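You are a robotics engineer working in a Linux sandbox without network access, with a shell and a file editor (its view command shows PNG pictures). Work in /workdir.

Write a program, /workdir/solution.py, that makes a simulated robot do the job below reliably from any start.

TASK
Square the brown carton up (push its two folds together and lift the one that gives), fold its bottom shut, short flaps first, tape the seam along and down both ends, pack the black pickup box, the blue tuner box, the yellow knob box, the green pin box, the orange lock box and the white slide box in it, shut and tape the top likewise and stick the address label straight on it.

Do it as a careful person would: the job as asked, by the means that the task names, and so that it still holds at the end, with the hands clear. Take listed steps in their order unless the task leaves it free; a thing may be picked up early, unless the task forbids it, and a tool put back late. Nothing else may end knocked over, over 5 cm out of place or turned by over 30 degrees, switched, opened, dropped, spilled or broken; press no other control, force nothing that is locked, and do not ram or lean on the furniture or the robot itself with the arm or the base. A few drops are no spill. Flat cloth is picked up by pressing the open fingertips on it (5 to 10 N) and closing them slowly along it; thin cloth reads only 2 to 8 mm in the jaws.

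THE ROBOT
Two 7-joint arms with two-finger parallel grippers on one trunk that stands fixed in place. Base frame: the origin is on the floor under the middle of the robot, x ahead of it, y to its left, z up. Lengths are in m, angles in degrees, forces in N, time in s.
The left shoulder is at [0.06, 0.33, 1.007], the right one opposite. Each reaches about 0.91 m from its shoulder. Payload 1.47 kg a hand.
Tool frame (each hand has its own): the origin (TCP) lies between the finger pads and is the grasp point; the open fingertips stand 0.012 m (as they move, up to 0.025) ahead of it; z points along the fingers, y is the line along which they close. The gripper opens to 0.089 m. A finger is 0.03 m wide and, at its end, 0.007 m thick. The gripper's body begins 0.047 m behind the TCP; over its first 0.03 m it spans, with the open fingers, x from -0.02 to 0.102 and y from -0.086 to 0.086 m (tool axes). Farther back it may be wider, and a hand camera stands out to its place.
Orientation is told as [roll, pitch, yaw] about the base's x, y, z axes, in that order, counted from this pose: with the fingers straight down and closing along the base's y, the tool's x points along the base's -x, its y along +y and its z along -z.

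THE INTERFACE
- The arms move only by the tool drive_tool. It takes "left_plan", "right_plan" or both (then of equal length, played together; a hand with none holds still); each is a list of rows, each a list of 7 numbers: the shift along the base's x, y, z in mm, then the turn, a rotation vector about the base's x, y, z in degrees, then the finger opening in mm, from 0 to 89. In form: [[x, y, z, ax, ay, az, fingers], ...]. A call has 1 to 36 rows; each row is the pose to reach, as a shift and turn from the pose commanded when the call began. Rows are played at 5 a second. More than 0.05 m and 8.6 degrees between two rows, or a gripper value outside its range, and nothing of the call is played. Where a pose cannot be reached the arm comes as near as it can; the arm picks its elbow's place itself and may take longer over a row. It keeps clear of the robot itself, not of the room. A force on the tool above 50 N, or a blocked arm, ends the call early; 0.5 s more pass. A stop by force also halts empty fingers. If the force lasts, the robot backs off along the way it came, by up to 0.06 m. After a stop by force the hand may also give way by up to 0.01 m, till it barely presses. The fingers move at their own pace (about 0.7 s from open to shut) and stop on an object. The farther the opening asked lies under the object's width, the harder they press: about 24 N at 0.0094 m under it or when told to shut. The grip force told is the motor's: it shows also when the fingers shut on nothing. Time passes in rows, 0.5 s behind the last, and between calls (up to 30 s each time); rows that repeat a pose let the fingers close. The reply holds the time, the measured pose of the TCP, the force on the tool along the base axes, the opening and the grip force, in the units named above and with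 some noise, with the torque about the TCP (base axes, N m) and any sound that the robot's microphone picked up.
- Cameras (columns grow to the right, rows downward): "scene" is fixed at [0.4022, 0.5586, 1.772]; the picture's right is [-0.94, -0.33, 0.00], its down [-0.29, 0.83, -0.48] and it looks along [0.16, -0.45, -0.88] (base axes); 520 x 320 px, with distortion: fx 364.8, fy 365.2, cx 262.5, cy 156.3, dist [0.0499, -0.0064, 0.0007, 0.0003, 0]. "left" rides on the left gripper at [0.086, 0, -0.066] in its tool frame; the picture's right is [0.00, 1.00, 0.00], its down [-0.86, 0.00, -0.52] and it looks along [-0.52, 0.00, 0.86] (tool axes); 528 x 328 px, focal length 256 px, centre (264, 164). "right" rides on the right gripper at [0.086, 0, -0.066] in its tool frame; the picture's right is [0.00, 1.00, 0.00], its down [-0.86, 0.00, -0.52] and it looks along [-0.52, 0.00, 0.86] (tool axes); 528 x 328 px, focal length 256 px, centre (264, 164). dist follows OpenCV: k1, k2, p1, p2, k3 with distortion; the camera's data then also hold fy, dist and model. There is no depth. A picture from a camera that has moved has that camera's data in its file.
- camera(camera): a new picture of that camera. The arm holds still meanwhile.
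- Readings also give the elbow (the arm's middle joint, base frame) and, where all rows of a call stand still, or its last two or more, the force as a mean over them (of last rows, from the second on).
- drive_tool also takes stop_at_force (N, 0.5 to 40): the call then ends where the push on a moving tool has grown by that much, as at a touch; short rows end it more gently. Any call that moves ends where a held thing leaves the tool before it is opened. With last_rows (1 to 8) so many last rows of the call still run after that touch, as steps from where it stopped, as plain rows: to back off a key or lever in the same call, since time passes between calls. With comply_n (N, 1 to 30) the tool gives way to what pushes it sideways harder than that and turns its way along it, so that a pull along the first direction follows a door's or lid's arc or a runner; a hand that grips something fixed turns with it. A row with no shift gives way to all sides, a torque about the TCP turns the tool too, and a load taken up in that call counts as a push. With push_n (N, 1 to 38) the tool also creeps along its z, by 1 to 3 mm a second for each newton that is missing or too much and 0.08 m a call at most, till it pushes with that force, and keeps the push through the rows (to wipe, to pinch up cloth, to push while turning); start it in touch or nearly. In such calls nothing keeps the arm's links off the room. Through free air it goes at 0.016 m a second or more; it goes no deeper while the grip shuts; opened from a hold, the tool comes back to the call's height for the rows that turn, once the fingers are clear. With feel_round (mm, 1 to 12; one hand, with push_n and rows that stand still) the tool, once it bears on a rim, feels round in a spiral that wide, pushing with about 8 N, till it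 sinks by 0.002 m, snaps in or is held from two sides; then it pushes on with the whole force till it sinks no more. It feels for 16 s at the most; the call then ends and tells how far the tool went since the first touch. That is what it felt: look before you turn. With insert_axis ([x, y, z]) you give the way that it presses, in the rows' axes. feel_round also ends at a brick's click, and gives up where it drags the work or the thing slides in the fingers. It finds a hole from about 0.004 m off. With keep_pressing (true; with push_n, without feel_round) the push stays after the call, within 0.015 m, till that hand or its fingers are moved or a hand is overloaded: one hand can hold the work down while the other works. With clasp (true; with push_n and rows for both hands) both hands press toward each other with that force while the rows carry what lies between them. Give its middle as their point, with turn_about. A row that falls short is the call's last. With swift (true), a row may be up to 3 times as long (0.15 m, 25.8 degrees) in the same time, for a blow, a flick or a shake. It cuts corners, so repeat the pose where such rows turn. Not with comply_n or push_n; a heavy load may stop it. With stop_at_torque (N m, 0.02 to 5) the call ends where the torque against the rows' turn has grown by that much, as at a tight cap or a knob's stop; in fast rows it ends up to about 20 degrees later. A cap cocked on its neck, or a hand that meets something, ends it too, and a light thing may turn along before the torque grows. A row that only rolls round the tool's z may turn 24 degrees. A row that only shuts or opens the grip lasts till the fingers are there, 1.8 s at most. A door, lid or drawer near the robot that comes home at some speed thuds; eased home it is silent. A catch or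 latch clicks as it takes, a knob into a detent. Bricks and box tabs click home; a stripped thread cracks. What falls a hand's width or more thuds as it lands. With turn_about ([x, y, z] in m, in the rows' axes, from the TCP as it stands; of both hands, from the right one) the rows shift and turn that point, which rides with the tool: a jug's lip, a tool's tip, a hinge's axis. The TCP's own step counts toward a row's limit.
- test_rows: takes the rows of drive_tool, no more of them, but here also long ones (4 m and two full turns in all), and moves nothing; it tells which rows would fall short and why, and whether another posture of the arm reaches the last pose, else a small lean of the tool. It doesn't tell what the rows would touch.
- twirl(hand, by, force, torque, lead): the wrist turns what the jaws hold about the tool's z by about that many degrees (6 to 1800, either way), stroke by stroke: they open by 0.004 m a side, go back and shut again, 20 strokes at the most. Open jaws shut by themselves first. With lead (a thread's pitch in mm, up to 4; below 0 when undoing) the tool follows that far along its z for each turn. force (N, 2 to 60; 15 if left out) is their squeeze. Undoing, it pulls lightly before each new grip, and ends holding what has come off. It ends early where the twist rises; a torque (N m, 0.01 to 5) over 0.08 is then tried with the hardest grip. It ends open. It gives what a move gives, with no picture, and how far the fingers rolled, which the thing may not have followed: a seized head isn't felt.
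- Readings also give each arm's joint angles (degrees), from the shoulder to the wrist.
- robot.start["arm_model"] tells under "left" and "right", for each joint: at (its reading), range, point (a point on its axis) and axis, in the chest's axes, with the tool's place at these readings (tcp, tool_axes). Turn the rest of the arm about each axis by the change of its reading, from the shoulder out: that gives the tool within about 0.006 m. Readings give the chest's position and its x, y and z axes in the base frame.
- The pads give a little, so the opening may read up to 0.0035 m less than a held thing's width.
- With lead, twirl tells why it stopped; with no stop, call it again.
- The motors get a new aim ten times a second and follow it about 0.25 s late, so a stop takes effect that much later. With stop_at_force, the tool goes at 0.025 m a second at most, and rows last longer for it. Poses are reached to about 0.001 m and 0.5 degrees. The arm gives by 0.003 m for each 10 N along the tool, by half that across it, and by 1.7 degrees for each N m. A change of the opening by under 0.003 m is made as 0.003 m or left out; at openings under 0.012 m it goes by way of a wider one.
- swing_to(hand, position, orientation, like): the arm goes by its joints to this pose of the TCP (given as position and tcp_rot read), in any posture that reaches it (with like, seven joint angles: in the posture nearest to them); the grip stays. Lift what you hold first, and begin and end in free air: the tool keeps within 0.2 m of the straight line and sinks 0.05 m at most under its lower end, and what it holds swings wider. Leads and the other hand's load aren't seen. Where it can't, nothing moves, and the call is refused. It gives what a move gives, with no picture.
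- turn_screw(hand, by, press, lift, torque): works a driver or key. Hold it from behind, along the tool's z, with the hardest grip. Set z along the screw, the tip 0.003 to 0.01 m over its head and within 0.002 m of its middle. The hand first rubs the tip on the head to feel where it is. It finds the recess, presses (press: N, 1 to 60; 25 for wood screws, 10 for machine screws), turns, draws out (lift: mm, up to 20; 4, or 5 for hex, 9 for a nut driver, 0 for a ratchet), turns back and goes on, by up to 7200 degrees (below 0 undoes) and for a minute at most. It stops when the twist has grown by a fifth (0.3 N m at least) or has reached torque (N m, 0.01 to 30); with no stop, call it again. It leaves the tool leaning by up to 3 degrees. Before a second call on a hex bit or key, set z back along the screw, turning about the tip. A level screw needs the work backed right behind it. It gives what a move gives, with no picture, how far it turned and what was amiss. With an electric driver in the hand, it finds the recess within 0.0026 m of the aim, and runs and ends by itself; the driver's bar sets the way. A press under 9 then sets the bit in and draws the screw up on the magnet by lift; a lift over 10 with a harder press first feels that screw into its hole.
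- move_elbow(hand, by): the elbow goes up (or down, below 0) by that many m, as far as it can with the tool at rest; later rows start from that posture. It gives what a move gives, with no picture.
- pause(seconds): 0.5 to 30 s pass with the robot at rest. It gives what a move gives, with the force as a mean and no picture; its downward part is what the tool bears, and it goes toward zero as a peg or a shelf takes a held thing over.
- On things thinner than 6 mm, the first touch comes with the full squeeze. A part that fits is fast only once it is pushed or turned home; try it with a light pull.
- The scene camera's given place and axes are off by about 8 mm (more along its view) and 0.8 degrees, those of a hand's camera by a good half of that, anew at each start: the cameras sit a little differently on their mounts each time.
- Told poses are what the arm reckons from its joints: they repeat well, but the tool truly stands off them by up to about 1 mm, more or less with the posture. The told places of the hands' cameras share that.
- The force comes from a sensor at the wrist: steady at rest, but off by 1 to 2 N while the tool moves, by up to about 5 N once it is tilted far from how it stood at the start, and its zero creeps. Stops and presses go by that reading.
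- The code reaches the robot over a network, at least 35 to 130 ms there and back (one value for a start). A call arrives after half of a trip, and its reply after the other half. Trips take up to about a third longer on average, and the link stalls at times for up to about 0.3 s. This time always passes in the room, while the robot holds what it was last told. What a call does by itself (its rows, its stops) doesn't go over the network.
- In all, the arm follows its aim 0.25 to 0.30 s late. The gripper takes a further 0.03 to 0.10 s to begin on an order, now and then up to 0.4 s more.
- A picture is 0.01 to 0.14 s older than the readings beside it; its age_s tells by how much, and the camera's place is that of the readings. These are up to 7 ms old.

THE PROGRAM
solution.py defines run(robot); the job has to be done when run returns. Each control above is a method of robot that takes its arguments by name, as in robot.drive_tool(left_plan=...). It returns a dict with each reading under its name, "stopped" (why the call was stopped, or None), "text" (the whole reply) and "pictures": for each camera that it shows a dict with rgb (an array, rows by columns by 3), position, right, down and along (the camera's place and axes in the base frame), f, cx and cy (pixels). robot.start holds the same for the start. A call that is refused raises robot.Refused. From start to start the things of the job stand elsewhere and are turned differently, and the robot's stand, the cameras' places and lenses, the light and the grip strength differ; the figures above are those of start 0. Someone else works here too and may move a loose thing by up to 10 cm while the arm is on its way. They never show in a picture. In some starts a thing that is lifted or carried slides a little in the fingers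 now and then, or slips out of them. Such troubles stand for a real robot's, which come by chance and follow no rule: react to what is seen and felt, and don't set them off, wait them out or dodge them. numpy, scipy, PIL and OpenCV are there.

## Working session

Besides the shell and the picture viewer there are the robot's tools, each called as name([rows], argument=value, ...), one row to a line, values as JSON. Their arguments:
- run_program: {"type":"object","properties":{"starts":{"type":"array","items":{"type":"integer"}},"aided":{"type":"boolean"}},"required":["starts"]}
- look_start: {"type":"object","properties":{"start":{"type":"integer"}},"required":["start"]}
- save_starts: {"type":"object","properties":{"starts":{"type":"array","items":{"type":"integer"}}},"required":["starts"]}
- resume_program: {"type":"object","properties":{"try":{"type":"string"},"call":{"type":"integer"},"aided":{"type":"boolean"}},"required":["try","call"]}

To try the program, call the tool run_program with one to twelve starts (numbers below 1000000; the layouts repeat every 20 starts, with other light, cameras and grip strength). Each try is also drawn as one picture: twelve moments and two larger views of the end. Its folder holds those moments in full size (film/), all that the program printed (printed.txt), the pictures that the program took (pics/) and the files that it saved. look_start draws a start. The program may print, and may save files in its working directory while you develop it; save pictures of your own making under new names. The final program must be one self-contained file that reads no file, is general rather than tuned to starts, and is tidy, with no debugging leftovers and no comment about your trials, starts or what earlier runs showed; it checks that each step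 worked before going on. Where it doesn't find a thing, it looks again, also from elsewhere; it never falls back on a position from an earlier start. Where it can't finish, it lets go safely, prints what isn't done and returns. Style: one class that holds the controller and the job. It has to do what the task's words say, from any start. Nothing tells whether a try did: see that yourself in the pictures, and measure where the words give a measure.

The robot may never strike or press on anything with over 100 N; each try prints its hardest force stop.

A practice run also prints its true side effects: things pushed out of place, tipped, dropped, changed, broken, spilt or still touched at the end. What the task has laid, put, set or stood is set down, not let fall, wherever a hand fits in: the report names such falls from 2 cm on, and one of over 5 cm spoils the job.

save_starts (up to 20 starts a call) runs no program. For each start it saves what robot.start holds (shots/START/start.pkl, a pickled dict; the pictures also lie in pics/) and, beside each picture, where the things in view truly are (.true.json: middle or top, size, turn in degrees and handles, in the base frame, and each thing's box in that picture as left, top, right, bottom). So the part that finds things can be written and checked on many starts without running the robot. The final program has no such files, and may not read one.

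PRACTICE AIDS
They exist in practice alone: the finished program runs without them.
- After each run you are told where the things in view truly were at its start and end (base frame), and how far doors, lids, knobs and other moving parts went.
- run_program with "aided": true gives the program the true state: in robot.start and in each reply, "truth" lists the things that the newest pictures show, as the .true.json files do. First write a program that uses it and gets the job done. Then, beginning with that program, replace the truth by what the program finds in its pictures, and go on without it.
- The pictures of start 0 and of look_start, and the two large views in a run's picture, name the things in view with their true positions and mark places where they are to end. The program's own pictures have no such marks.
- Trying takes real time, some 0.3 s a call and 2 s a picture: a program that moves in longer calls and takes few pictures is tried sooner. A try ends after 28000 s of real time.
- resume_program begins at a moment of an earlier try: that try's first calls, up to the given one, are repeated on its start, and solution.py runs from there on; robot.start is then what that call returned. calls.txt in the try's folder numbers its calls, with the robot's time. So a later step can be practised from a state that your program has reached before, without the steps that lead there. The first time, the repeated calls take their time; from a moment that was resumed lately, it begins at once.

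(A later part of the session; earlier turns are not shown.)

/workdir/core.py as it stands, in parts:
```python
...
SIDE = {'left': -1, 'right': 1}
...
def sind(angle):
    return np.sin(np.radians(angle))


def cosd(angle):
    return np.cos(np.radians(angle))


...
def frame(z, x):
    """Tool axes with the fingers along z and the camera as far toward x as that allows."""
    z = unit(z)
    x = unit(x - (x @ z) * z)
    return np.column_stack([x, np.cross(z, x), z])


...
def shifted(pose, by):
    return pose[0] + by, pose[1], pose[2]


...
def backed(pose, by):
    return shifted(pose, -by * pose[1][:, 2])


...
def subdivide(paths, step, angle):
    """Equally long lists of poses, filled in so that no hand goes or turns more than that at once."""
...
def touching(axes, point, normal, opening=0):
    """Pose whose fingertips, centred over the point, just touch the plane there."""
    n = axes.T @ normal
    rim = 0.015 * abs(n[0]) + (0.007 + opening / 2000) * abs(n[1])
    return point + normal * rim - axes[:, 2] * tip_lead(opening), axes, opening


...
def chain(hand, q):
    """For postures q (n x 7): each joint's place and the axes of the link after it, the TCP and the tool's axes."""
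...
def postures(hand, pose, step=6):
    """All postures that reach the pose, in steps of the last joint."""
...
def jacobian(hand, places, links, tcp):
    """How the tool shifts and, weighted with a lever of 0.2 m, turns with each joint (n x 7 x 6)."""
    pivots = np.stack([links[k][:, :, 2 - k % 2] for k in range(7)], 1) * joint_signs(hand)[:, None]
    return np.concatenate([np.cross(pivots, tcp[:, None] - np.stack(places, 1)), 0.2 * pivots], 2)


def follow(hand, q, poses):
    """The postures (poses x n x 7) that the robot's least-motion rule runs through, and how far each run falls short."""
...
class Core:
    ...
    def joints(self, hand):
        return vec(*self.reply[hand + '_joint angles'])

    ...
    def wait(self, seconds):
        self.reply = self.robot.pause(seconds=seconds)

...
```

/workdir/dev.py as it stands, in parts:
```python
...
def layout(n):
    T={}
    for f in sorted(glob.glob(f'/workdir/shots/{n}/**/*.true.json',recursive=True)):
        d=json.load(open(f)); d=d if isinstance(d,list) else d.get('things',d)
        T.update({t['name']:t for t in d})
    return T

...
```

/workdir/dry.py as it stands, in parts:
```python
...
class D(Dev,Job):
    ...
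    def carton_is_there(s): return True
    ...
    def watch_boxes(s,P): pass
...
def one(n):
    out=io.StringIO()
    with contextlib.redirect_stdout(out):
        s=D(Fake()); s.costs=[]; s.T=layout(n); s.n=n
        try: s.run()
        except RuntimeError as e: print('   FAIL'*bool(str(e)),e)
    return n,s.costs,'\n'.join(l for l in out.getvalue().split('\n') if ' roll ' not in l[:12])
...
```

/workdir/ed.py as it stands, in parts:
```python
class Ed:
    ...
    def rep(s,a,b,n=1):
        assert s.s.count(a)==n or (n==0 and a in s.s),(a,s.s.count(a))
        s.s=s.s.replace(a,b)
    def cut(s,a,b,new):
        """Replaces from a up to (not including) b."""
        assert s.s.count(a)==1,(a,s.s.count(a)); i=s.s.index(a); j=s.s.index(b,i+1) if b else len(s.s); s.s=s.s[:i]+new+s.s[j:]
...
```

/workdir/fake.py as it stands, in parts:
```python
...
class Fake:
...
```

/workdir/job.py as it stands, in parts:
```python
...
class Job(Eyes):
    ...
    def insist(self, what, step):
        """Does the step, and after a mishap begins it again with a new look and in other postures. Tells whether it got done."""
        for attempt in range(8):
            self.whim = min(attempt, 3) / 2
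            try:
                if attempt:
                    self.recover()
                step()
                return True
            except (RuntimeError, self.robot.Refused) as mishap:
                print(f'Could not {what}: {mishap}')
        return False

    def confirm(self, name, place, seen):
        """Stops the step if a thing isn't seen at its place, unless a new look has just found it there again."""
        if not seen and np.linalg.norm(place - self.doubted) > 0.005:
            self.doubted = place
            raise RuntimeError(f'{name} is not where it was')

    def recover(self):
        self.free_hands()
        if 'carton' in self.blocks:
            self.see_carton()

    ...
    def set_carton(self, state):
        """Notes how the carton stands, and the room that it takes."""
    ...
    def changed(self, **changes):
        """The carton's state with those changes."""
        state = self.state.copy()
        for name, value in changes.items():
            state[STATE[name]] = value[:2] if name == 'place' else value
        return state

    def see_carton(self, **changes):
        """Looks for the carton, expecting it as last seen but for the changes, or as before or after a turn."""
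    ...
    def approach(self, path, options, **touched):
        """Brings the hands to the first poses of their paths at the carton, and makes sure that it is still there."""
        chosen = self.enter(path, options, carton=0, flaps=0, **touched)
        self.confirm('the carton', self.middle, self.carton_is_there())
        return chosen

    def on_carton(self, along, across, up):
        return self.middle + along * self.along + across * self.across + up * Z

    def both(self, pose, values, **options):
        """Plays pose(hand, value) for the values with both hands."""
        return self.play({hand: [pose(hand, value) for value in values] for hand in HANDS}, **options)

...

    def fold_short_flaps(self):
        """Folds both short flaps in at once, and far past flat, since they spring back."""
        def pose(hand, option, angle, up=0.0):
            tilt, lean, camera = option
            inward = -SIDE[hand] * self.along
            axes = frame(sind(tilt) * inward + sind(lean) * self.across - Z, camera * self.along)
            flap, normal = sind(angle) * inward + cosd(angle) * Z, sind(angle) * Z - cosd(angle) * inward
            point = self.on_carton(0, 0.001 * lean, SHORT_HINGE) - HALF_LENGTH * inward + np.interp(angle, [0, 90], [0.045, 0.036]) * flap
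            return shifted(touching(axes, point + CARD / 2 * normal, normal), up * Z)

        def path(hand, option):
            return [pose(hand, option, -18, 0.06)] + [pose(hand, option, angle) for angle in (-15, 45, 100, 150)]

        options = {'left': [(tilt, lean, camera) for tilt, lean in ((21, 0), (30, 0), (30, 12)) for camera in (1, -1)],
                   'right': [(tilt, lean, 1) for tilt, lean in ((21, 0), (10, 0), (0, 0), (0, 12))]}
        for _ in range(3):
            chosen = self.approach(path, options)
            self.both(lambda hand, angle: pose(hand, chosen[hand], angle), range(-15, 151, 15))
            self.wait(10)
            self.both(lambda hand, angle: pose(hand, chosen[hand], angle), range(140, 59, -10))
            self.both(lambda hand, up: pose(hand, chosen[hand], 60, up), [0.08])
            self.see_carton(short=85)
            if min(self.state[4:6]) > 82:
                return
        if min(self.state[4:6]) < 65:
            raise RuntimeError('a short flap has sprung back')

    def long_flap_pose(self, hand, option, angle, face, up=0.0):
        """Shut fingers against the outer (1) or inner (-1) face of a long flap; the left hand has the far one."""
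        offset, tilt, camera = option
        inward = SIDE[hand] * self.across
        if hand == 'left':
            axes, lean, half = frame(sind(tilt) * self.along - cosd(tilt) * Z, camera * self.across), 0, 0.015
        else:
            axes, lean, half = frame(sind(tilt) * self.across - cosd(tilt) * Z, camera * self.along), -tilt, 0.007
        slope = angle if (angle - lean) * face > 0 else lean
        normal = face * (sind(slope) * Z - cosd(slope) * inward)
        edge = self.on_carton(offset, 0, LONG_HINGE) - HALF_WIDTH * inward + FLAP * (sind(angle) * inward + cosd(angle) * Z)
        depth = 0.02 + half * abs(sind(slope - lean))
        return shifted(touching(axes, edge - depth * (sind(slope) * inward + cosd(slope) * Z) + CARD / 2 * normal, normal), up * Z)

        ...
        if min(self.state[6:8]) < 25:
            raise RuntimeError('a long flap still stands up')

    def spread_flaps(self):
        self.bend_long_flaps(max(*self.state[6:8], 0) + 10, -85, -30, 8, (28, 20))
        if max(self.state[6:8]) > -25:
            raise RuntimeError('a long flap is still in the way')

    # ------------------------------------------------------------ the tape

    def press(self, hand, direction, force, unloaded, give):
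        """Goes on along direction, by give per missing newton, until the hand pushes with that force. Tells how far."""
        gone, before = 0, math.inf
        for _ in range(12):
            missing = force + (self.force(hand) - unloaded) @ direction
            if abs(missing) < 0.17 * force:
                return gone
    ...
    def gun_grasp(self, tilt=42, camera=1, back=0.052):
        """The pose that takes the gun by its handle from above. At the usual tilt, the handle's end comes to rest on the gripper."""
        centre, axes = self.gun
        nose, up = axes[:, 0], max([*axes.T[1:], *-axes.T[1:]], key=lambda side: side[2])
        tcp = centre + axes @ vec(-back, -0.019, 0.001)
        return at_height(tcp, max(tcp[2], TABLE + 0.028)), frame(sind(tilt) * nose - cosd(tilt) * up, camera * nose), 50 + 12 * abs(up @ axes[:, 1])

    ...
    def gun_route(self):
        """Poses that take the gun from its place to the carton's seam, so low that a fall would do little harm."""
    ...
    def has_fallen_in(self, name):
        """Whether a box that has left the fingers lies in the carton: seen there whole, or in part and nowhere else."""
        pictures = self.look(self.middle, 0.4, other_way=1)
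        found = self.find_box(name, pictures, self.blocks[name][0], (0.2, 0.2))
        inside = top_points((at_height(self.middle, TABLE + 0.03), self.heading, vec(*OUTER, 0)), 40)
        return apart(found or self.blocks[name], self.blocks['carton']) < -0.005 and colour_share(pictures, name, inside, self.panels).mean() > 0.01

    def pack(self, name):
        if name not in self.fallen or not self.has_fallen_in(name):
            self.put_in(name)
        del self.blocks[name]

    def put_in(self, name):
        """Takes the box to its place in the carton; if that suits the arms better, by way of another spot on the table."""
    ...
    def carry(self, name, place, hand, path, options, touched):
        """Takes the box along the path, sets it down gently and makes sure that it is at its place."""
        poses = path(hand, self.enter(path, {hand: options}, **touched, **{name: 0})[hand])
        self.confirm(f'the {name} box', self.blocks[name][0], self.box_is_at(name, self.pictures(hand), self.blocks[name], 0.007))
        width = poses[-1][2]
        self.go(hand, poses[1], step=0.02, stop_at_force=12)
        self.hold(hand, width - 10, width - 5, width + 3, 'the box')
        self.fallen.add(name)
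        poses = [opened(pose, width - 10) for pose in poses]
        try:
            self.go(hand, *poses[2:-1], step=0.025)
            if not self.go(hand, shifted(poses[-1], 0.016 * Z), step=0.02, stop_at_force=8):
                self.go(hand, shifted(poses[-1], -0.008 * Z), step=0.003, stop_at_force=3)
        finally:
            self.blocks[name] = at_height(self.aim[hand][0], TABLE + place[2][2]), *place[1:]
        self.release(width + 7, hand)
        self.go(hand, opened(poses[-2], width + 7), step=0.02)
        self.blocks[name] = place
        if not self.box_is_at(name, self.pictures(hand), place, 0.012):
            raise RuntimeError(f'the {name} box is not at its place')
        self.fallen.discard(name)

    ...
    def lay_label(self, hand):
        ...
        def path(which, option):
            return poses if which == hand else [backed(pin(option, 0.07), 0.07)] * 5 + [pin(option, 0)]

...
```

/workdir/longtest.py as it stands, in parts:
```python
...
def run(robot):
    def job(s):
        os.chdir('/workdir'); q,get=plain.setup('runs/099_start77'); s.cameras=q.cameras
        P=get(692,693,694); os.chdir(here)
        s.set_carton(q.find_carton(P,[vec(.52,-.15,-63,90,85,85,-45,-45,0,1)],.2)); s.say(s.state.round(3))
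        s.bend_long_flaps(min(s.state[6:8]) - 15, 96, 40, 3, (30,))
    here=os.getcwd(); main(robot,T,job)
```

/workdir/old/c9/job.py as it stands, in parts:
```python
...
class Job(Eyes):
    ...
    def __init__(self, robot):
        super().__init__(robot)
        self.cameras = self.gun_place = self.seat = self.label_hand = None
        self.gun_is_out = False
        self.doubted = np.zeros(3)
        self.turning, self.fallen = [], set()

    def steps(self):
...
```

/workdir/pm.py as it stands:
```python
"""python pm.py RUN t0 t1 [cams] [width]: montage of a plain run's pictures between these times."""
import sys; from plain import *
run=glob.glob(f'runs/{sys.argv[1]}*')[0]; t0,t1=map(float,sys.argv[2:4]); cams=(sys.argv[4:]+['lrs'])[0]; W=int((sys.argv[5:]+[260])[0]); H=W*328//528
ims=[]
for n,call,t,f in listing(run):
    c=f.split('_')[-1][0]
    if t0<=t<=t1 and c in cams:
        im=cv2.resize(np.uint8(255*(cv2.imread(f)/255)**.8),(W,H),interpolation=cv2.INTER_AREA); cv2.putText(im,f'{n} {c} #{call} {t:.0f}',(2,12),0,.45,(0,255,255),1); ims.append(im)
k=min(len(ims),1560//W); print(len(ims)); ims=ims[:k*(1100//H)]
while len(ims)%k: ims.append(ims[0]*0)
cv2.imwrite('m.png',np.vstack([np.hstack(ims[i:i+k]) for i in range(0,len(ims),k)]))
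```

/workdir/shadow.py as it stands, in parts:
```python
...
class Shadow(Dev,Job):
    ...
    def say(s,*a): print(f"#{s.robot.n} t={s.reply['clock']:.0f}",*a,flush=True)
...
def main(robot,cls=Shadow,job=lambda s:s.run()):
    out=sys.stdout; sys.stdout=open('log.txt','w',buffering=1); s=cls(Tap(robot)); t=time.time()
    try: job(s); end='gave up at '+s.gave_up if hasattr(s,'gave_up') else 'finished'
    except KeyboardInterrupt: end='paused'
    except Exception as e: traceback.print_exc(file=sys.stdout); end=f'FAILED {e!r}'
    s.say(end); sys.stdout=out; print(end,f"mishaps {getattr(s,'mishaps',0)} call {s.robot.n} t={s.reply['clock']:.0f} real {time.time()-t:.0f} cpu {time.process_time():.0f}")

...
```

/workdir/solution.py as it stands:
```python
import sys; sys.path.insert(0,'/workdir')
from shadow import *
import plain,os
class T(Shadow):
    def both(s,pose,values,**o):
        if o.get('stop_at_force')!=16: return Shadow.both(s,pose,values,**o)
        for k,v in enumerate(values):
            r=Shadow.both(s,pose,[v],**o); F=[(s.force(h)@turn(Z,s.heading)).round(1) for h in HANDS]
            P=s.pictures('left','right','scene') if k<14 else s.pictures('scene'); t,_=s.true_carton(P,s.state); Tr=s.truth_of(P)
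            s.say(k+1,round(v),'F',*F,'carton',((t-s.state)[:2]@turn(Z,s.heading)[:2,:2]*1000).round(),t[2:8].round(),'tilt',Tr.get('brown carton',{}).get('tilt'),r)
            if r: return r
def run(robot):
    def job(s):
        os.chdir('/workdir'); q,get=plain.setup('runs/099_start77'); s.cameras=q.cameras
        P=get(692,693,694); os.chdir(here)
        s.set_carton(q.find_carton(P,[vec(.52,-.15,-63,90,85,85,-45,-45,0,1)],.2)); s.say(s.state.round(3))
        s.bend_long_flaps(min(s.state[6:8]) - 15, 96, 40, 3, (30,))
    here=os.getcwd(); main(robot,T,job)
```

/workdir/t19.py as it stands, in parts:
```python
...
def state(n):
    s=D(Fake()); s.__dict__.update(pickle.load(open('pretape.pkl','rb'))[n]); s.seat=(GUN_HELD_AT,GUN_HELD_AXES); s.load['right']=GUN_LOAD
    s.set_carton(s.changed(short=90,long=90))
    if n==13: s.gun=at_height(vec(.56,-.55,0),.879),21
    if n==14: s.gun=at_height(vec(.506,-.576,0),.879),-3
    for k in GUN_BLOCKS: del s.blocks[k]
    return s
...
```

```bash
cd /workdir; python - <<'E'
from plain import *
C=[l.split() for l in open(f'runs/099_start60/calls.txt')]
print([(int(c[0]),float(c[1])) for c,b in zip(C[1:],C) if c[3]=='pause' and float(c[1])-float(b[1])>2.9])
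E
```

```text
[(117, 174.9), (154, 238.3), (178, 280.6), (201, 313.7), (487, 752.5), (750, 1204.7), (777, 1245.8)]
```

```bash
cd /workdir; python pm.py 099_start60 760 900 lr 300; awk '$2>775 && $2<860 {printf "%s:%s:%s ", $1,$2,substr($4,1,3)}' runs/099_start60/calls.txt
```

```text
15
504:776.3:dri 505:776.4:cam 506:776.5:cam 507:776.5:cam 508:778.7:swi 509:780.3:swi 510:781.8:swi 511:783.1:swi 512:784.5:swi 513:785.9:swi 514:788.0:swi 515:789.3:swi 516:790.7:dri 517:790.8:cam 518:794.2:dri 519:796.0:dri 520:801.4:dri 521:808.4:dri 522:810.5:dri 523:812.2:dri 524:814.6:dri 525:814.6:cam 526:815.9:dri 527:817.5:swi 528:818.9:swi 529:820.2:swi 530:822.3:swi 531:823.6:swi 532:825.0:dri 533:825.0:cam 534:825.1:cam 535:825.2:cam 536:828.6:swi 537:830.1:swi 538:831.5:swi 539:832.9:swi 540:834.3:swi 541:835.6:dri 542:835.7:cam 543:835.8:cam 544:835.8:cam 545:839.2:swi 546:840.6:swi 547:842.0:swi 548:843.4:swi 549:845.4:swi 550:846.8:swi 551:848.0:swi 552:850.2:dri 553:850.2:cam 554:850.3:cam 555:850.4:cam 556:854.8:swi 557:856.3:swi 558:857.8:swi 559:859.4:swi 
```

View /workdir/m.png

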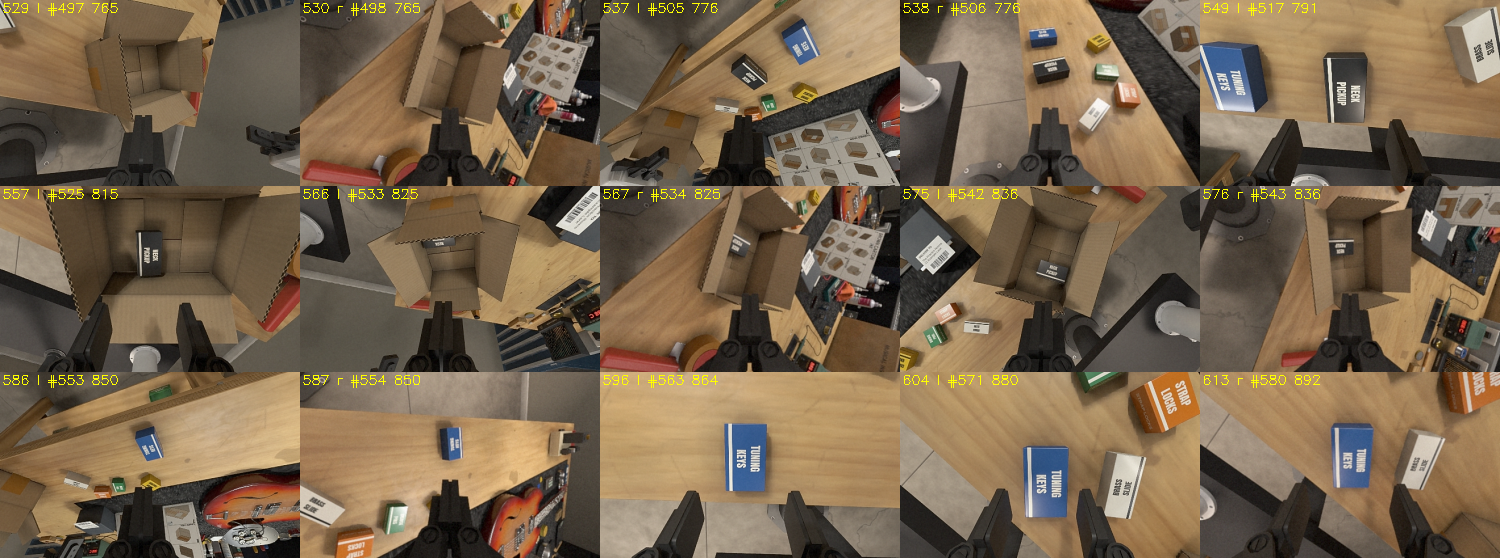

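```bash
cd /workdir; cat > /tmp/e.py <<'E'
from ed import Ed
with Ed('job.py') as e:
    e.cut("    def fold_short_flaps(self):","    # ------------------------------------------------------------ the tape",'''    def fold_short_flaps(self):
        """Folds both short flaps in at once, and far past flat, since they spring back.

        If one of them is well ahead of the other, its hand only backs up the wall."""
        def pose(hand, option, angle, up=0.0):
            tilt, lean, camera = option
            inward, (other, own) = -SIDE[hand] * self.along, self.state[4:6][::SIDE[hand]]
            angle, reach = (max(-angle, 0), -0.02) if other < min(own - 30, 40) else (angle, np.interp(angle, [0, 90], [0.045, 0.036]))
            axes = frame(sind(tilt) * inward + sind(lean) * self.across - Z, camera * self.along)
            flap, normal = sind(angle) * inward + cosd(angle) * Z, sind(angle) * Z - cosd(angle) * inward
            point = self.on_carton(0, 0.001 * lean, SHORT_HINGE) - HALF_LENGTH * inward + reach * flap
            return shifted(touching(axes, point + CARD / 2 * normal, normal), up * Z)

        def path(hand, option):
            return [pose(hand, option, first - 3, 0.06)] + [pose(hand, option, angle) for angle in (first, 45, 100, 150)]

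        options = {'left': [(tilt, lean, camera) for tilt, lean in ((21, 0), (30, 0), (30, 12)) for camera in (1, -1)],
                   'right': [(tilt, lean, 1) for tilt, lean in ((21, 0), (10, 0), (0, 0), (0, 12))]}
        for _ in range(3):
            first = 1.7 * min(*self.state[4:6], 0) - 15
            chosen = self.approach(path, options)
            self.both(lambda hand, angle: pose(hand, chosen[hand], angle), np.linspace(first, 150, 12))
            self.wait(10)
            self.both(lambda hand, angle: pose(hand, chosen[hand], angle), range(140, 59, -10))
            self.both(lambda hand, up: pose(hand, chosen[hand], 60, up), [0.08])
            self.turning = [self.changed(short=85), self.changed(short=np.where(self.state[4:6] > min(self.state[4:6]), self.state[4:6], 85))]
            self.see_carton()
            if min(self.state[4:6]) > 82:
                return
        if min(self.state[4:6]) < 65:
            raise RuntimeError('a short flap has sprung back')

    def flap_pose(self, kind, hand, option, angle, face):
        """Shut fingers against the outer (1) or inner (-1) face of a short or long flap; the left hand has the far long one."""
        tilt, camera = option
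        if kind == 'short':
            inward, hinge = -SIDE[hand] * self.along, self.on_carton(SIDE[hand] * HALF_LENGTH, 0, SHORT_HINGE)
        else:
            inward, hinge = SIDE[hand] * self.across, self.on_carton(-0.03, -SIDE[hand] * HALF_WIDTH, LONG_HINGE)
        toward, lean, half = (self.along, 0, 0.015) if (kind, hand) == ('long', 'left') else (inward, -tilt, 0.007)
        axes = frame(sind(tilt) * toward - cosd(tilt) * Z, camera * np.cross(Z, toward))
        slope = angle if (angle - lean) * face > 0 else lean
        normal = face * (sind(slope) * Z - cosd(slope) * inward)
        edge, depth = hinge + FLAP * (sind(angle) * inward + cosd(angle) * Z), 0.02 + half * abs(sind(slope - lean))
        return touching(axes, edge - depth * (sind(slope) * inward + cosd(slope) * Z) + CARD / 2 * normal, normal)

    def bend_flaps(self, kind, first, last, rest, hold, tilts):
        """Pushes both short or both long flaps from the first angle to the last at once, and lets them back to about rest.

        Tells whether they gave way."""
        def path(hand, option):
            poses = [self.flap_pose(kind, hand, option, angle, face) for angle in np.linspace(first, last, 4)]
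            return [backed(poses[0], 0.06)] + poses

        def pose(hand, angle):
            return self.flap_pose(kind, hand, chosen[hand], angle, face)

        face, options = np.sign(last - first), [(tilt, camera) for tilt in tilts for camera in (1, -1)]
        chosen = self.approach(path, {'left': options, 'right': options if kind == 'short' else [(35, -1), (25, -1)]})
        self.both(pose, [first], step=0.02)
        if self.both(pose, np.linspace(first, last, 20)[1:], stop_at_force=22):
            self.recover()
            return False
        self.wait(hold)
        self.both(pose, np.linspace(last, rest, 8)[1:])
        self.both(lambda hand, up: shifted(pose(hand, rest), up * Z), [0.07])
        self.see_carton(**{kind: 0.55 * last})
        return True

    def fold_long_flaps(self):
        if not self.bend_flaps('long', min(self.state[6:8]) - 15, 96, 40, 3, (30, 40, 20)) and max(self.state[6:8]) < 25:
            self.fold_short_flaps()
        if min(self.state[6:8]) < 25:
            raise RuntimeError('a long flap still stands up')

    def spread_flaps(self):
        """Flares the long flaps, and the short ones if they lean in, so that a hand fits between them."""
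        for kind, most, last, tilts in (('long', -25, -85, (28, 20)), ('short', 8, -35, (15, 25, 35))):
            if max(self.state[STATE[kind]]) > most:
                self.bend_flaps(kind, max(*self.state[STATE[kind]], 0) + 12, last, 0.35 * last, 8, tilts)
            if max(self.state[STATE[kind]]) > most:
                raise RuntimeError(f'a {kind} flap is still in the way')

''')
    e.rep("""        if name not in self.fallen or not self.has_fallen_in(name):
            self.put_in(name)
        del self.blocks[name]
""","""        if name not in self.fallen or not self.has_fallen_in(name):
            self.spread_flaps()
            self.put_in(name)
        del self.blocks[name]
""")
E
PYTHONPATH=. python /tmp/e.py; cat ed.py; sed -n 1,60p dry.py; cat fake.py | head -40
```

```text
class Ed:
    def __init__(s,f): s.f=f; s.s=open(f).read()
    def rep(s,a,b,n=1):
        assert s.s.count(a)==n or (n==0 and a in s.s),(a,s.s.count(a))
        s.s=s.s.replace(a,b)
    def cut(s,a,b,new):
        """Replaces from a up to (not including) b."""
        assert s.s.count(a)==1,(a,s.s.count(a)); i=s.s.index(a); j=s.s.index(b,i+1) if b else len(s.s); s.s=s.s[:i]+new+s.s[j:]
    def __enter__(s): return s
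    def __exit__(s,t,*a):
        if t is None: open(s.f,'w').write(s.s)
"""Offline dry run of the whole job on all layouts: python dry.py [verbose layouts]"""
import sys,time,io,contextlib,inspect,traceback; sys.path.insert(0,'/workdir')
from job import *
from dev import Dev,layout,BOXNAMES
from fake import Fake
from multiprocessing import Pool
import pickle,os; G=pickle.load(open('/workdir/guns.pkl','rb')); UNTIL=os.environ.get('UNTIL')
class D(Dev,Job):
    quiet=True; loud=6; fast=True
    def travel(s,goals):
        if not s.fast: return Job.travel(s,goals)
        for h,q in goals.items(): s.swing(h,q)
        return True
    def hold(s,h,o,*a): s.grip(h,o); s.busy[h]=-1
    def press(s,*a): return 0
    def prise(s,move): move([(2,0)]); return .001
    def pictures(s,*c): return []
    def survey_pictures(s): return []
    def calibrate(s,P): return P
    def look(s,*a,**k): s.travel({h:s.home(h) for h in HANDS if h not in s.busy}); return []
    def find_label(s,P,*a): return vec(*s.T['address label']['centre']),0,LABEL_HALF
    def find_gun(s,P,*a):
        g=G.get(s.n,(-120,-460,3)); return at_height(s.label+vec(g[0],g[1],0)/1000,.879),turn(Z,g[2])
    def refind_gun(s): return s.gun
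    def find_box(s,n,P,*a):
        t=s.T[BOXNAMES[n]]; return s.blocks.get(n) or (vec(*t['centre']),t['yaw'],vec(*t['size'])/2)
    def box_is_at(s,*a): return True
    def carton_is_there(s): return True
    def still_held(s): return True
    def find_gun_seat(s): return np.zeros(4)
    def peel(s,h,o): p=s.label_pinch(o); s.go(h,p); s.label_grasp=p; s.costs.append((f'{h[0]}{o[0]}',5)); return True
    def see_stuck_label(s): return s.on_carton(*LABEL_SPOT)
    def roll(s,a,b,*c): s.go('right',s.roller_pose(*b)); return 0
    def watch_boxes(s,P): pass
    def find_carton(s,P,guesses,reach):
        if 'carton' in s.blocks: return s.state
        t=s.T['brown carton']; return vec(*(vec(*t['centre'])+.07*level(t['yaw']))[:2],t['yaw'],2,0,0,0,0,1,0)
    def insist(s,what,step):
        if what==UNTIL: raise RuntimeError('')
        step(); return True
    def choose(s,*a,**k):
        r=Dev.choose(s,*a,**k); s.last=r[0]; return r
    def enter(s,*a,**k):
        try: return Job.enter(s,*a,**k)
        finally: s.costs.append(([f.function for f in inspect.stack(0)[1:3] if f.function!='approach'][0],s.last))
def one(n):
    out=io.StringIO()
    with contextlib.redirect_stdout(out):
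        s=D(Fake()); s.costs=[]; s.T=layout(n); s.n=n
        try: s.run()
        except RuntimeError as e: print('   FAIL'*bool(str(e)),e)
    return n,s.costs,'\n'.join(l for l in out.getvalue().split('\n') if ' roll ' not in l[:12])
if __name__=='__main__':
    verbose=[int(v) for v in sys.argv[1:]]
    with Pool() as p: R=p.map(one,verbose or range(20),1)
    for n,c,o in R: print(f'{n:2}',' '.join(f"{k.replace('fold_','').replace('bend_','')[:3]}{i}={v:.0f}" for i,(k,v) in enumerate(c) if v>4.5),*[w for w in ('lacks','!!','FAIL') if w in o])
    for n,c,o in R*bool(verbose): print(n,o)
"""Kinematic stand-in for the robot (offline dry runs)."""
from core import *
class Refused(Exception): pass
class Fake:
    Refused=Refused
    def __init__(s,q=None):
        s.q={'left':vec(50.6,-26.7,-15.4,104.8,-7,101,-144.7),'right':vec(49.6,-17.3,-11.8,113.2,-3.5,83.7,-141.2)}
        if q: s.q={h:vec(*q[h]) for h in q}
        s.g={h:88.7 for h in HANDS}; s.calls=0; s.start=s.out(); s.log=[]
    def out(s):
        r={'stopped':None,'text':'','clock':0}; s.calls+=1
        for h in HANDS:
            _,_,p,R=chain(h,s.q[h][None])
            r.update({h+'_position':p[0].tolist(),h+'_tcp_rot':Rotation.from_matrix(R[0]@DOWN).as_euler('xyz',degrees=True).tolist(),h+'_grip_width':s.g[h]/1000,h+'_ft_force':[0,0,0],h+'_torque':[0,0,0],h+'_grip_force':0,h+'_joint angles':s.q[h].tolist()})
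        return r
    def pause(s,seconds): return s.out()
    def swing_to(s,hand,position,orientation,like): s.q[hand]=vec(*like); return s.out()
    def drive_tool(s,**k):
        for h in HANDS:
            if h+'_plan' not in k: continue
            _,_,p,R=chain(h,s.q[h][None]); rows=np.array(k[h+'_plan'])
            run,short=follow(h,s.q[h][None],[(p[0],R[0],0)]+[(p[0]+r[:3]/1000,Rotation.from_rotvec(np.radians(r[3:6])).as_matrix()@R[0],r[6]) for r in rows])
            if short[0]>0.002 or joint_room(run[:,0]).min()<2: print(f'   !! {h} short {1000*short[0]:.0f} mm, joint room {joint_room(run[:,0]).min():.0f}',[(f.function,f.lineno) for f in __import__('inspect').stack(0)[3:6]],run[-1,0].round())
            s.q[h]=run[-1,0]; s.g[h]=rows[-1,6]
        return s.out()
```

```bash
cd /workdir; cat > /tmp/e.py <<'E'
from ed import Ed
with Ed('job.py') as e:
    e.rep("""            inward, (other, own) = -SIDE[hand] * self.along, self.state[4:6][::SIDE[hand]]
            angle, reach = (max(-angle, 0), -0.02) if other < min(own - 30, 40) else (angle, np.interp(angle, [0, 90], [0.045, 0.036]))
""","""            inward = -SIDE[hand] * self.along
            angle, reach = (max(-angle, 0), -0.02) if ahead[HANDS.index(hand)] else (angle, np.interp(angle, [0, 90], [0.045, 0.036]))
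""")
    e.rep("""            first = 1.7 * min(*self.state[4:6], 0) - 15
""","""            angles = self.state[4:6]
            first, ahead = 1.7 * min(*angles, 0) - 15, angles[::-1] < np.minimum(angles - 30, 40)
""")
    e.rep("""            self.turning = [self.changed(short=85), self.changed(short=np.where(self.state[4:6] > min(self.state[4:6]), self.state[4:6], 85))]
            self.see_carton()
""","""            self.see_carton(short=np.where(ahead, angles, 85))
""")
    e.cut("    def confirm(self","    def recover(self",'''    def is_missed(self, place, seen):
        """Whether a thing isn't seen at its place, unless a new look has just found it there again."""
        missed = not seen and np.linalg.norm(place - self.doubted) > 0.005
        if missed:
            self.doubted = place
        return missed

    def confirm(self, name, place, seen):
        if self.is_missed(place, seen):
            raise RuntimeError(f'{name} is not where it was')

''')
    e.rep("""        for attempt in range(8):
            self.whim""","""        self.doubted = np.zeros(3)
        for attempt in range(8):
            self.whim""")
    e.rep("""            if not self.go(hand, shifted(poses[-1], 0.016 * Z), step=0.02, stop_at_force=8):
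                self.go(hand, shifted(poses[-1], -0.008 * Z), step=0.003, stop_at_force=3)
""","""            moved = 'carton' in touched and self.is_missed(self.middle, self.carton_is_there())
            if not moved and not self.go(hand, shifted(poses[-1], 0.016 * Z), step=0.02, stop_at_force=8):
                self.go(hand, shifted(poses[-1], -0.008 * Z), step=0.003, stop_at_force=3)
            if self.aim[hand][0][2] > poses[-1][0][2] + 0.045:
                self.go(hand, *poses[-2:1:-1], step=0.025)
                raise RuntimeError('the way to its place is not free')
""")
with Ed('dry.py') as e:
    e.rep("    def watch_boxes(s,P): pass\n","    def watch_boxes(s,P): pass\n    def spread_flaps(s):\n        if os.environ.get('LEAN') and s.state[6]>-25: s.set_carton(s.changed(short=vec(float(os.environ['LEAN']),0)))\n        Job.spread_flaps(s)\n")
E
PYTHONPATH=. python /tmp/e.py; LEAN=25 OMP_NUM_THREADS=1 python dry.py
```

```text
 0 car20=18 car21=6 l-129=5 !!
 1 l-131=5
 2 l-129=5
 3 l-131=5
 4 l-127=5
 5 l-132=5 lay33=1000000 FAIL
 6 car16=5 l-131=5 lay32=1000000 FAIL
 7 car18=6 l-128=5
 8 l-132=5 !!
 9 l-130=5 lay31=1000000 FAIL
10 l-126=5
11 car14=5 r-129=5
12 car16=20 r-130=5
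13 l-127=5
14 l-127=5
15 l-128=5
16 l-130=5
17 l-127=5
18 l-129=5
19 car18=6 l-127=5
```

```bash
cd /workdir; LEAN=25 OMP_NUM_THREADS=1 python dry.py 0 5 8 12 | cut -c1-260
```

```text
 0 car20=18 car21=6 l-129=5 !!
 5 l-132=5 lay33=1000000 FAIL
 8 l-132=5 !!
12 car16=20 r-130=5
0    room 5 2.0 [20. 40.] 0.003
   flaps push [0. 0. 0.]
   flaps push [0. 0. 0.]
   blue: direct 139.4, relay 4.2 left
   green: direct 17.1, relay 2.9 left
   orange: direct 17.7, relay inf None
   carry: [(-1, 20)] cost 17.7 L 17.7 R 0.0 gap 236
       l: strain 7.4@2.0/8 q=[44, 34, -45, 61, 23, 97, 170] short 6 white 31@1.0
   !! left short 5 mm, joint room 5 [('go', 345), ('carry', 857), ('put_in', 845)] [ 56.  48. -17.  30.   9. 101.  73.]
   flaps push [0. 0. 0.]
   flaps push [0. 0. 0.]

5    room 10 2.1 [-20.  40.] 0.014
   flaps push [0. 0. 0.]
   flaps push [0. 0. 0.]
   blue: direct 52.4, relay 1.0 left
   yellow: direct 520.0, relay 0.8 left
   green: direct 35.6, relay 0.8 left
   orange: direct 1000000.0, relay 1.0 left
   white: direct 405.9, relay 0.9 left
   flaps push [0. 0. 0.]
   flaps push [0. 0. 0.]
   lay_label: None cost 1000000.0 L 0.7 R 0.0 gap 389
   lay_label: None cost 1000000.0 L 0.7 R 0.0 gap 389
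   lay_label: None cost 1000000.0 L 0.7 R 0.0 gap 389
   lay_label: None cost 1000000.0 L 0.7 R 0.0 gap 389
   FAIL the arms cannot reach the work

8    room 1 1.7 [-20. -20.] -0.004
   !! right short 8 mm, joint room 41 [('go', 345), ('take_gun', 520), ('tape_half', 611)] [  92.   20. -108.  105.   59.   57.  115.]
   flaps push [0. 0. 0.]
   !! right short 8 mm, joint room 41 [('go', 345), ('take_gun', 520), ('tape_half', 611)] [  92.   20. -108.  105.   59.   57.  115.]
   flaps push [0. 0. 0.]
   blue: direct 115.2, relay 1.1 right
   yellow: direct 121.6, relay 1.1 left
   green: direct 154.2, relay 1.1 left
   orange: direct 202.7, relay 0.8 left
   white: direct 328.3, relay 1.9 left
   flaps push [0. 0. 0.]
   flaps push [0. 0. 0.]

12    room 3 1.8 [0. 0.] 0.018
   clearing black 0.010373188778521183
   flaps push [0. 0. 0.]
   flaps push [0. 0. 0.]
   yellow: direct 113.5, relay 20.0 left
   carry: [(1, 1, 55, 12)] cost 19.5 L 19.5 R 0.0 gap 457
       l: strain 0.1@6.0/8 q=[-49, 22, 67, 126, 55, 40, -116] short 0 white -6@1.0
   green: direct 422.0, relay 0.8 left
   orange: direct 158.0, relay 3.3 right
   flaps push [0. 0. 0.]
   flaps push [0. 0. 0.]
```

```bash
cd /workdir; cat > /tmp/d.py <<'E'
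import dry
from dry import *
class E(D):
    def rate(s,h,path,t):
        r=D.rate(s,h,path,t)
        if inspect.stack(0)[4].function=='lay_label': print('RATE',h,path[0][0].round(3),[round(x[0],1) for x in r],len(postures(h,path[0])))
        return r
    def choose(s,*a,**k): r=Job.choose(s,*a,**k); s.last=r[0]; return r
    def enter(s,*a,**k): return Job.enter(s,*a,**k)
s=E(Fake()); s.costs=[]; s.T=layout(5); s.n=5
try: s.run()
except RuntimeError as e: print(e,s.label_hand,s.middle,s.heading)
E
sed -i 's/inspect.stack(0)\[4\].function==.lay_label./any(f.function=="lay_label" for f in inspect.stack(0))/' /tmp/d.py; PYTHONPATH=. OMP_NUM_THREADS=1 python /tmp/d.py | grep -v "flaps push" | tail -7
```

```text
Traceback (most recent call last):
  File "/tmp/d.py", line 1, in <module>
    import dry
  File "/workdir/dry.py", line 3, in <module>
    from job import *
  File "/workdir/job.py", line 1, in <module>
    from eyes import *
  File "/workdir/eyes.py", line 1, in <module>
    from sight import *
  File "/workdir/sight.py", line 1, in <module>
    from core import *
  File "/workdir/core.py", line 5, in <module>
    import cv2
ModuleNotFoundError: No module named 'cv2'
```

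```bash
cd /workdir; PYTHONPATH=.:$PYTHONPATH OMP_NUM_THREADS=1 python /tmp/d.py | grep -v "flaps push" | tail -7
```

```text
RATE right [ 0.628 -0.357  1.081] [] 0
RATE left [ 0.578 -0.246  1.047] [np.float64(0.4), np.float64(0.5), np.float64(1.6)] 19
RATE right [ 0.621 -0.346  1.092] [] 0
RATE right [ 0.621 -0.346  1.092] [] 0
RATE right [ 0.628 -0.357  1.081] [] 0
RATE right [ 0.628 -0.357  1.081] [] 0
the arms cannot reach the work left [ 0.595  -0.251   0.8975] -57.0
```

```bash
cd /workdir; sed -i 's/\[backed(pin(option, 0.07), 0.07)\] \* 5/[shifted(pin(option, 0.07), -0.11 * self.across)] * 5/' job.py; OMP_NUM_THREADS=1 python dry.py; cp final.py /tmp/final_old.py
```

```text
 0 car21=6 l-129=5
 1 l-130=5 !!
 2 l-128=5
 3 l-130=5
 4 l-126=5
 5 l-131=5
 6 car15=5 l-130=5
 7 car17=6 l-127=5
 8 l-131=5 !!
 9 l-129=5
10 l-125=5
11 r-128=5
12 r-129=5
13 l-126=5
14 l-126=5
15 l-127=5
16 l-129=5
17 l-126=5
18 l-128=5
19 car17=6 l-126=5
```

```bash
cd /workdir; OMP_NUM_THREADS=1 python dry.py 1 8 | cut -c1-260 | grep '!!'; cat > /tmp/d.py <<'E'
import dry
from dry import *
class E(D):
    def take_gun(s):
        q=s.joints('right'); route=s.gun_route(); P=[s.aim['right'],s.gun_grasp()]+route
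        poses=[P[0]]+subdivide({'right':P},.04,8)['right']; run,short=follow('right',q[None],poses)
        print('q0',q.round()); 
        for k in range(0,len(poses),2): print(k,run[k,0].round(),np.linalg.svd(jacobian('right',*chain('right',run[k])[:3]),compute_uv=False)[0,-1].round(3),(1000*np.linalg.norm(chain('right',run[k])[2][0]-poses[k][0])).round(1))
        raise RuntimeError('x')
s=E(Fake()); s.costs=[]; s.T=layout(8); s.n=8
try: s.run()
except RuntimeError as e: print(e,s.costs[-1])
E
PYTHONPATH=.:$PYTHONPATH OMP_NUM_THREADS=1 python /tmp/d.py | tail -20
```

```text
 1 l-130=5 !!
 8 l-131=5 !!
   !! right short 5 mm, joint room 59 [('go', 345), ('smooth_label', 996), ('insist', 43)] [ 85. -14. -72. 116. -14.  69. -11.]
   !! right short 4 mm, joint room 57 [('go', 345), ('smooth_label', 996), ('insist', 43)] [ 118.  -20. -102.  105.  -20.   72.   -9.]
   !! right short 3 mm, joint room 59 [('go', 345), ('smooth_label', 996), ('insist', 43)] [ 81. -13. -67. 117. -13.  68. -11.]
   !! right short 8 mm, joint room 41 [('go', 345), ('take_gun', 520), ('tape_half', 611)] [  92.   20. -108.  105.   59.   57.  115.]
   !! right short 8 mm, joint room 41 [('go', 345), ('take_gun', 520), ('tape_half', 611)] [  92.   20. -108.  105.   59.   57.  115.]
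0 [ 68. -10. -84. 133.  24.   8. -42.] 0.032 0.0
2 [  97.  -17. -113.  137.   21.   -4.  -43.] 0.044 0.0
4 [  96.  -24. -111.  140.   18.  -13.  -45.] 0.059 0.0
6 [  95.  -20. -108.  138.   26.   -8.  -35.] 0.052 0.0
8 [  94.  -16. -104.  136.   34.   -2.  -26.] 0.043 0.0
10 [ 90. -10. -99. 134.  42.   5. -16.] 0.033 0.0
12 [ 80.  -2. -89. 131.  54.  14.  -8.] 0.008 0.5
14 [ 81.  -5. -88. 132.  40.  14.  17.] 0.019 26.8
16 [ 52.  -7. -58. 130.  37.  17.  34.] 0.035 0.0
18 [ 46.  -8. -52. 127.  31.  21.  55.] 0.042 0.0
20 [ 44.  -8. -48. 124.  28.  25.  72.] 0.048 0.0
22 [ 42.  -7. -46. 121.  28.  29.  86.] 0.053 0.0
24 [ 42.  -6. -45. 119.  31.  31.  99.] 0.055 0.0
26 [ 42.  -5. -44. 118.  34.  32. 110.] 0.057 0.0
28 [ 43.  -3. -43. 118.  39.  32. 121.] 0.057 0.0
30 [ 41.  -6. -42. 110.  29.  39. 131.] 0.063 0.0
32 [ 40.  -6. -42. 100.  25.  48. 136.] 0.062 0.0
34 [ 42. -10. -37.  99.  17.  50. 146.] 0.065 0.0
36 [ 42. -16. -27. 107.   7.  45. 160.] 0.075 0.0
x ('tape_half', np.float64(2.488054693761084))
```

```bash
cd /workdir; cat > leantest.py <<'E'
import sys,os; sys.path.insert(0,'/workdir')
from shadow import *
CASES={100:('left',45,'left',95),103:('right',45,'right',70),105:('left',85,'right',110),109:('right',25,'left',50)}
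class T(Shadow):
    brace=None
    def flap_pose(s,kind,hand,option,angle,face):
        if hand!=s.brace: return Job.flap_pose(s,kind,hand,option,angle,face)
        return shifted(Job.flap_pose(s,kind,hand,option,min(angle,0)/2,face),-.065*Z)
    def lean(s,hand,angle):
        s.brace=HANDS[hand=='left']; s.say('TEST lean',hand,angle); old=s.state[4:6].copy(); s.testing=np.where([hand=='left',hand=='right'],.55*angle,old)
        try: s.bend_flaps('short',min(old)-15,angle,.3*angle,6,(25,35))
        finally: s.brace=None
    def see_carton(s,**k):
        if s.brace and 'short' in k: k['short']=s.testing
        Job.see_carton(s,**k)
    def insist(s,what,step):
        c=CASES.get(int(os.getcwd().split('start')[-1]))
        if c and what=='spread its flaps': s.lean(*c[:2])
        if c and what=='fold the short top flaps': s.lean(*c[2:])
        return Shadow.insist(s,what,step)
def run(robot): main(robot,T)
E
cp leantest.py solution.py
```

```text
(no output)
```

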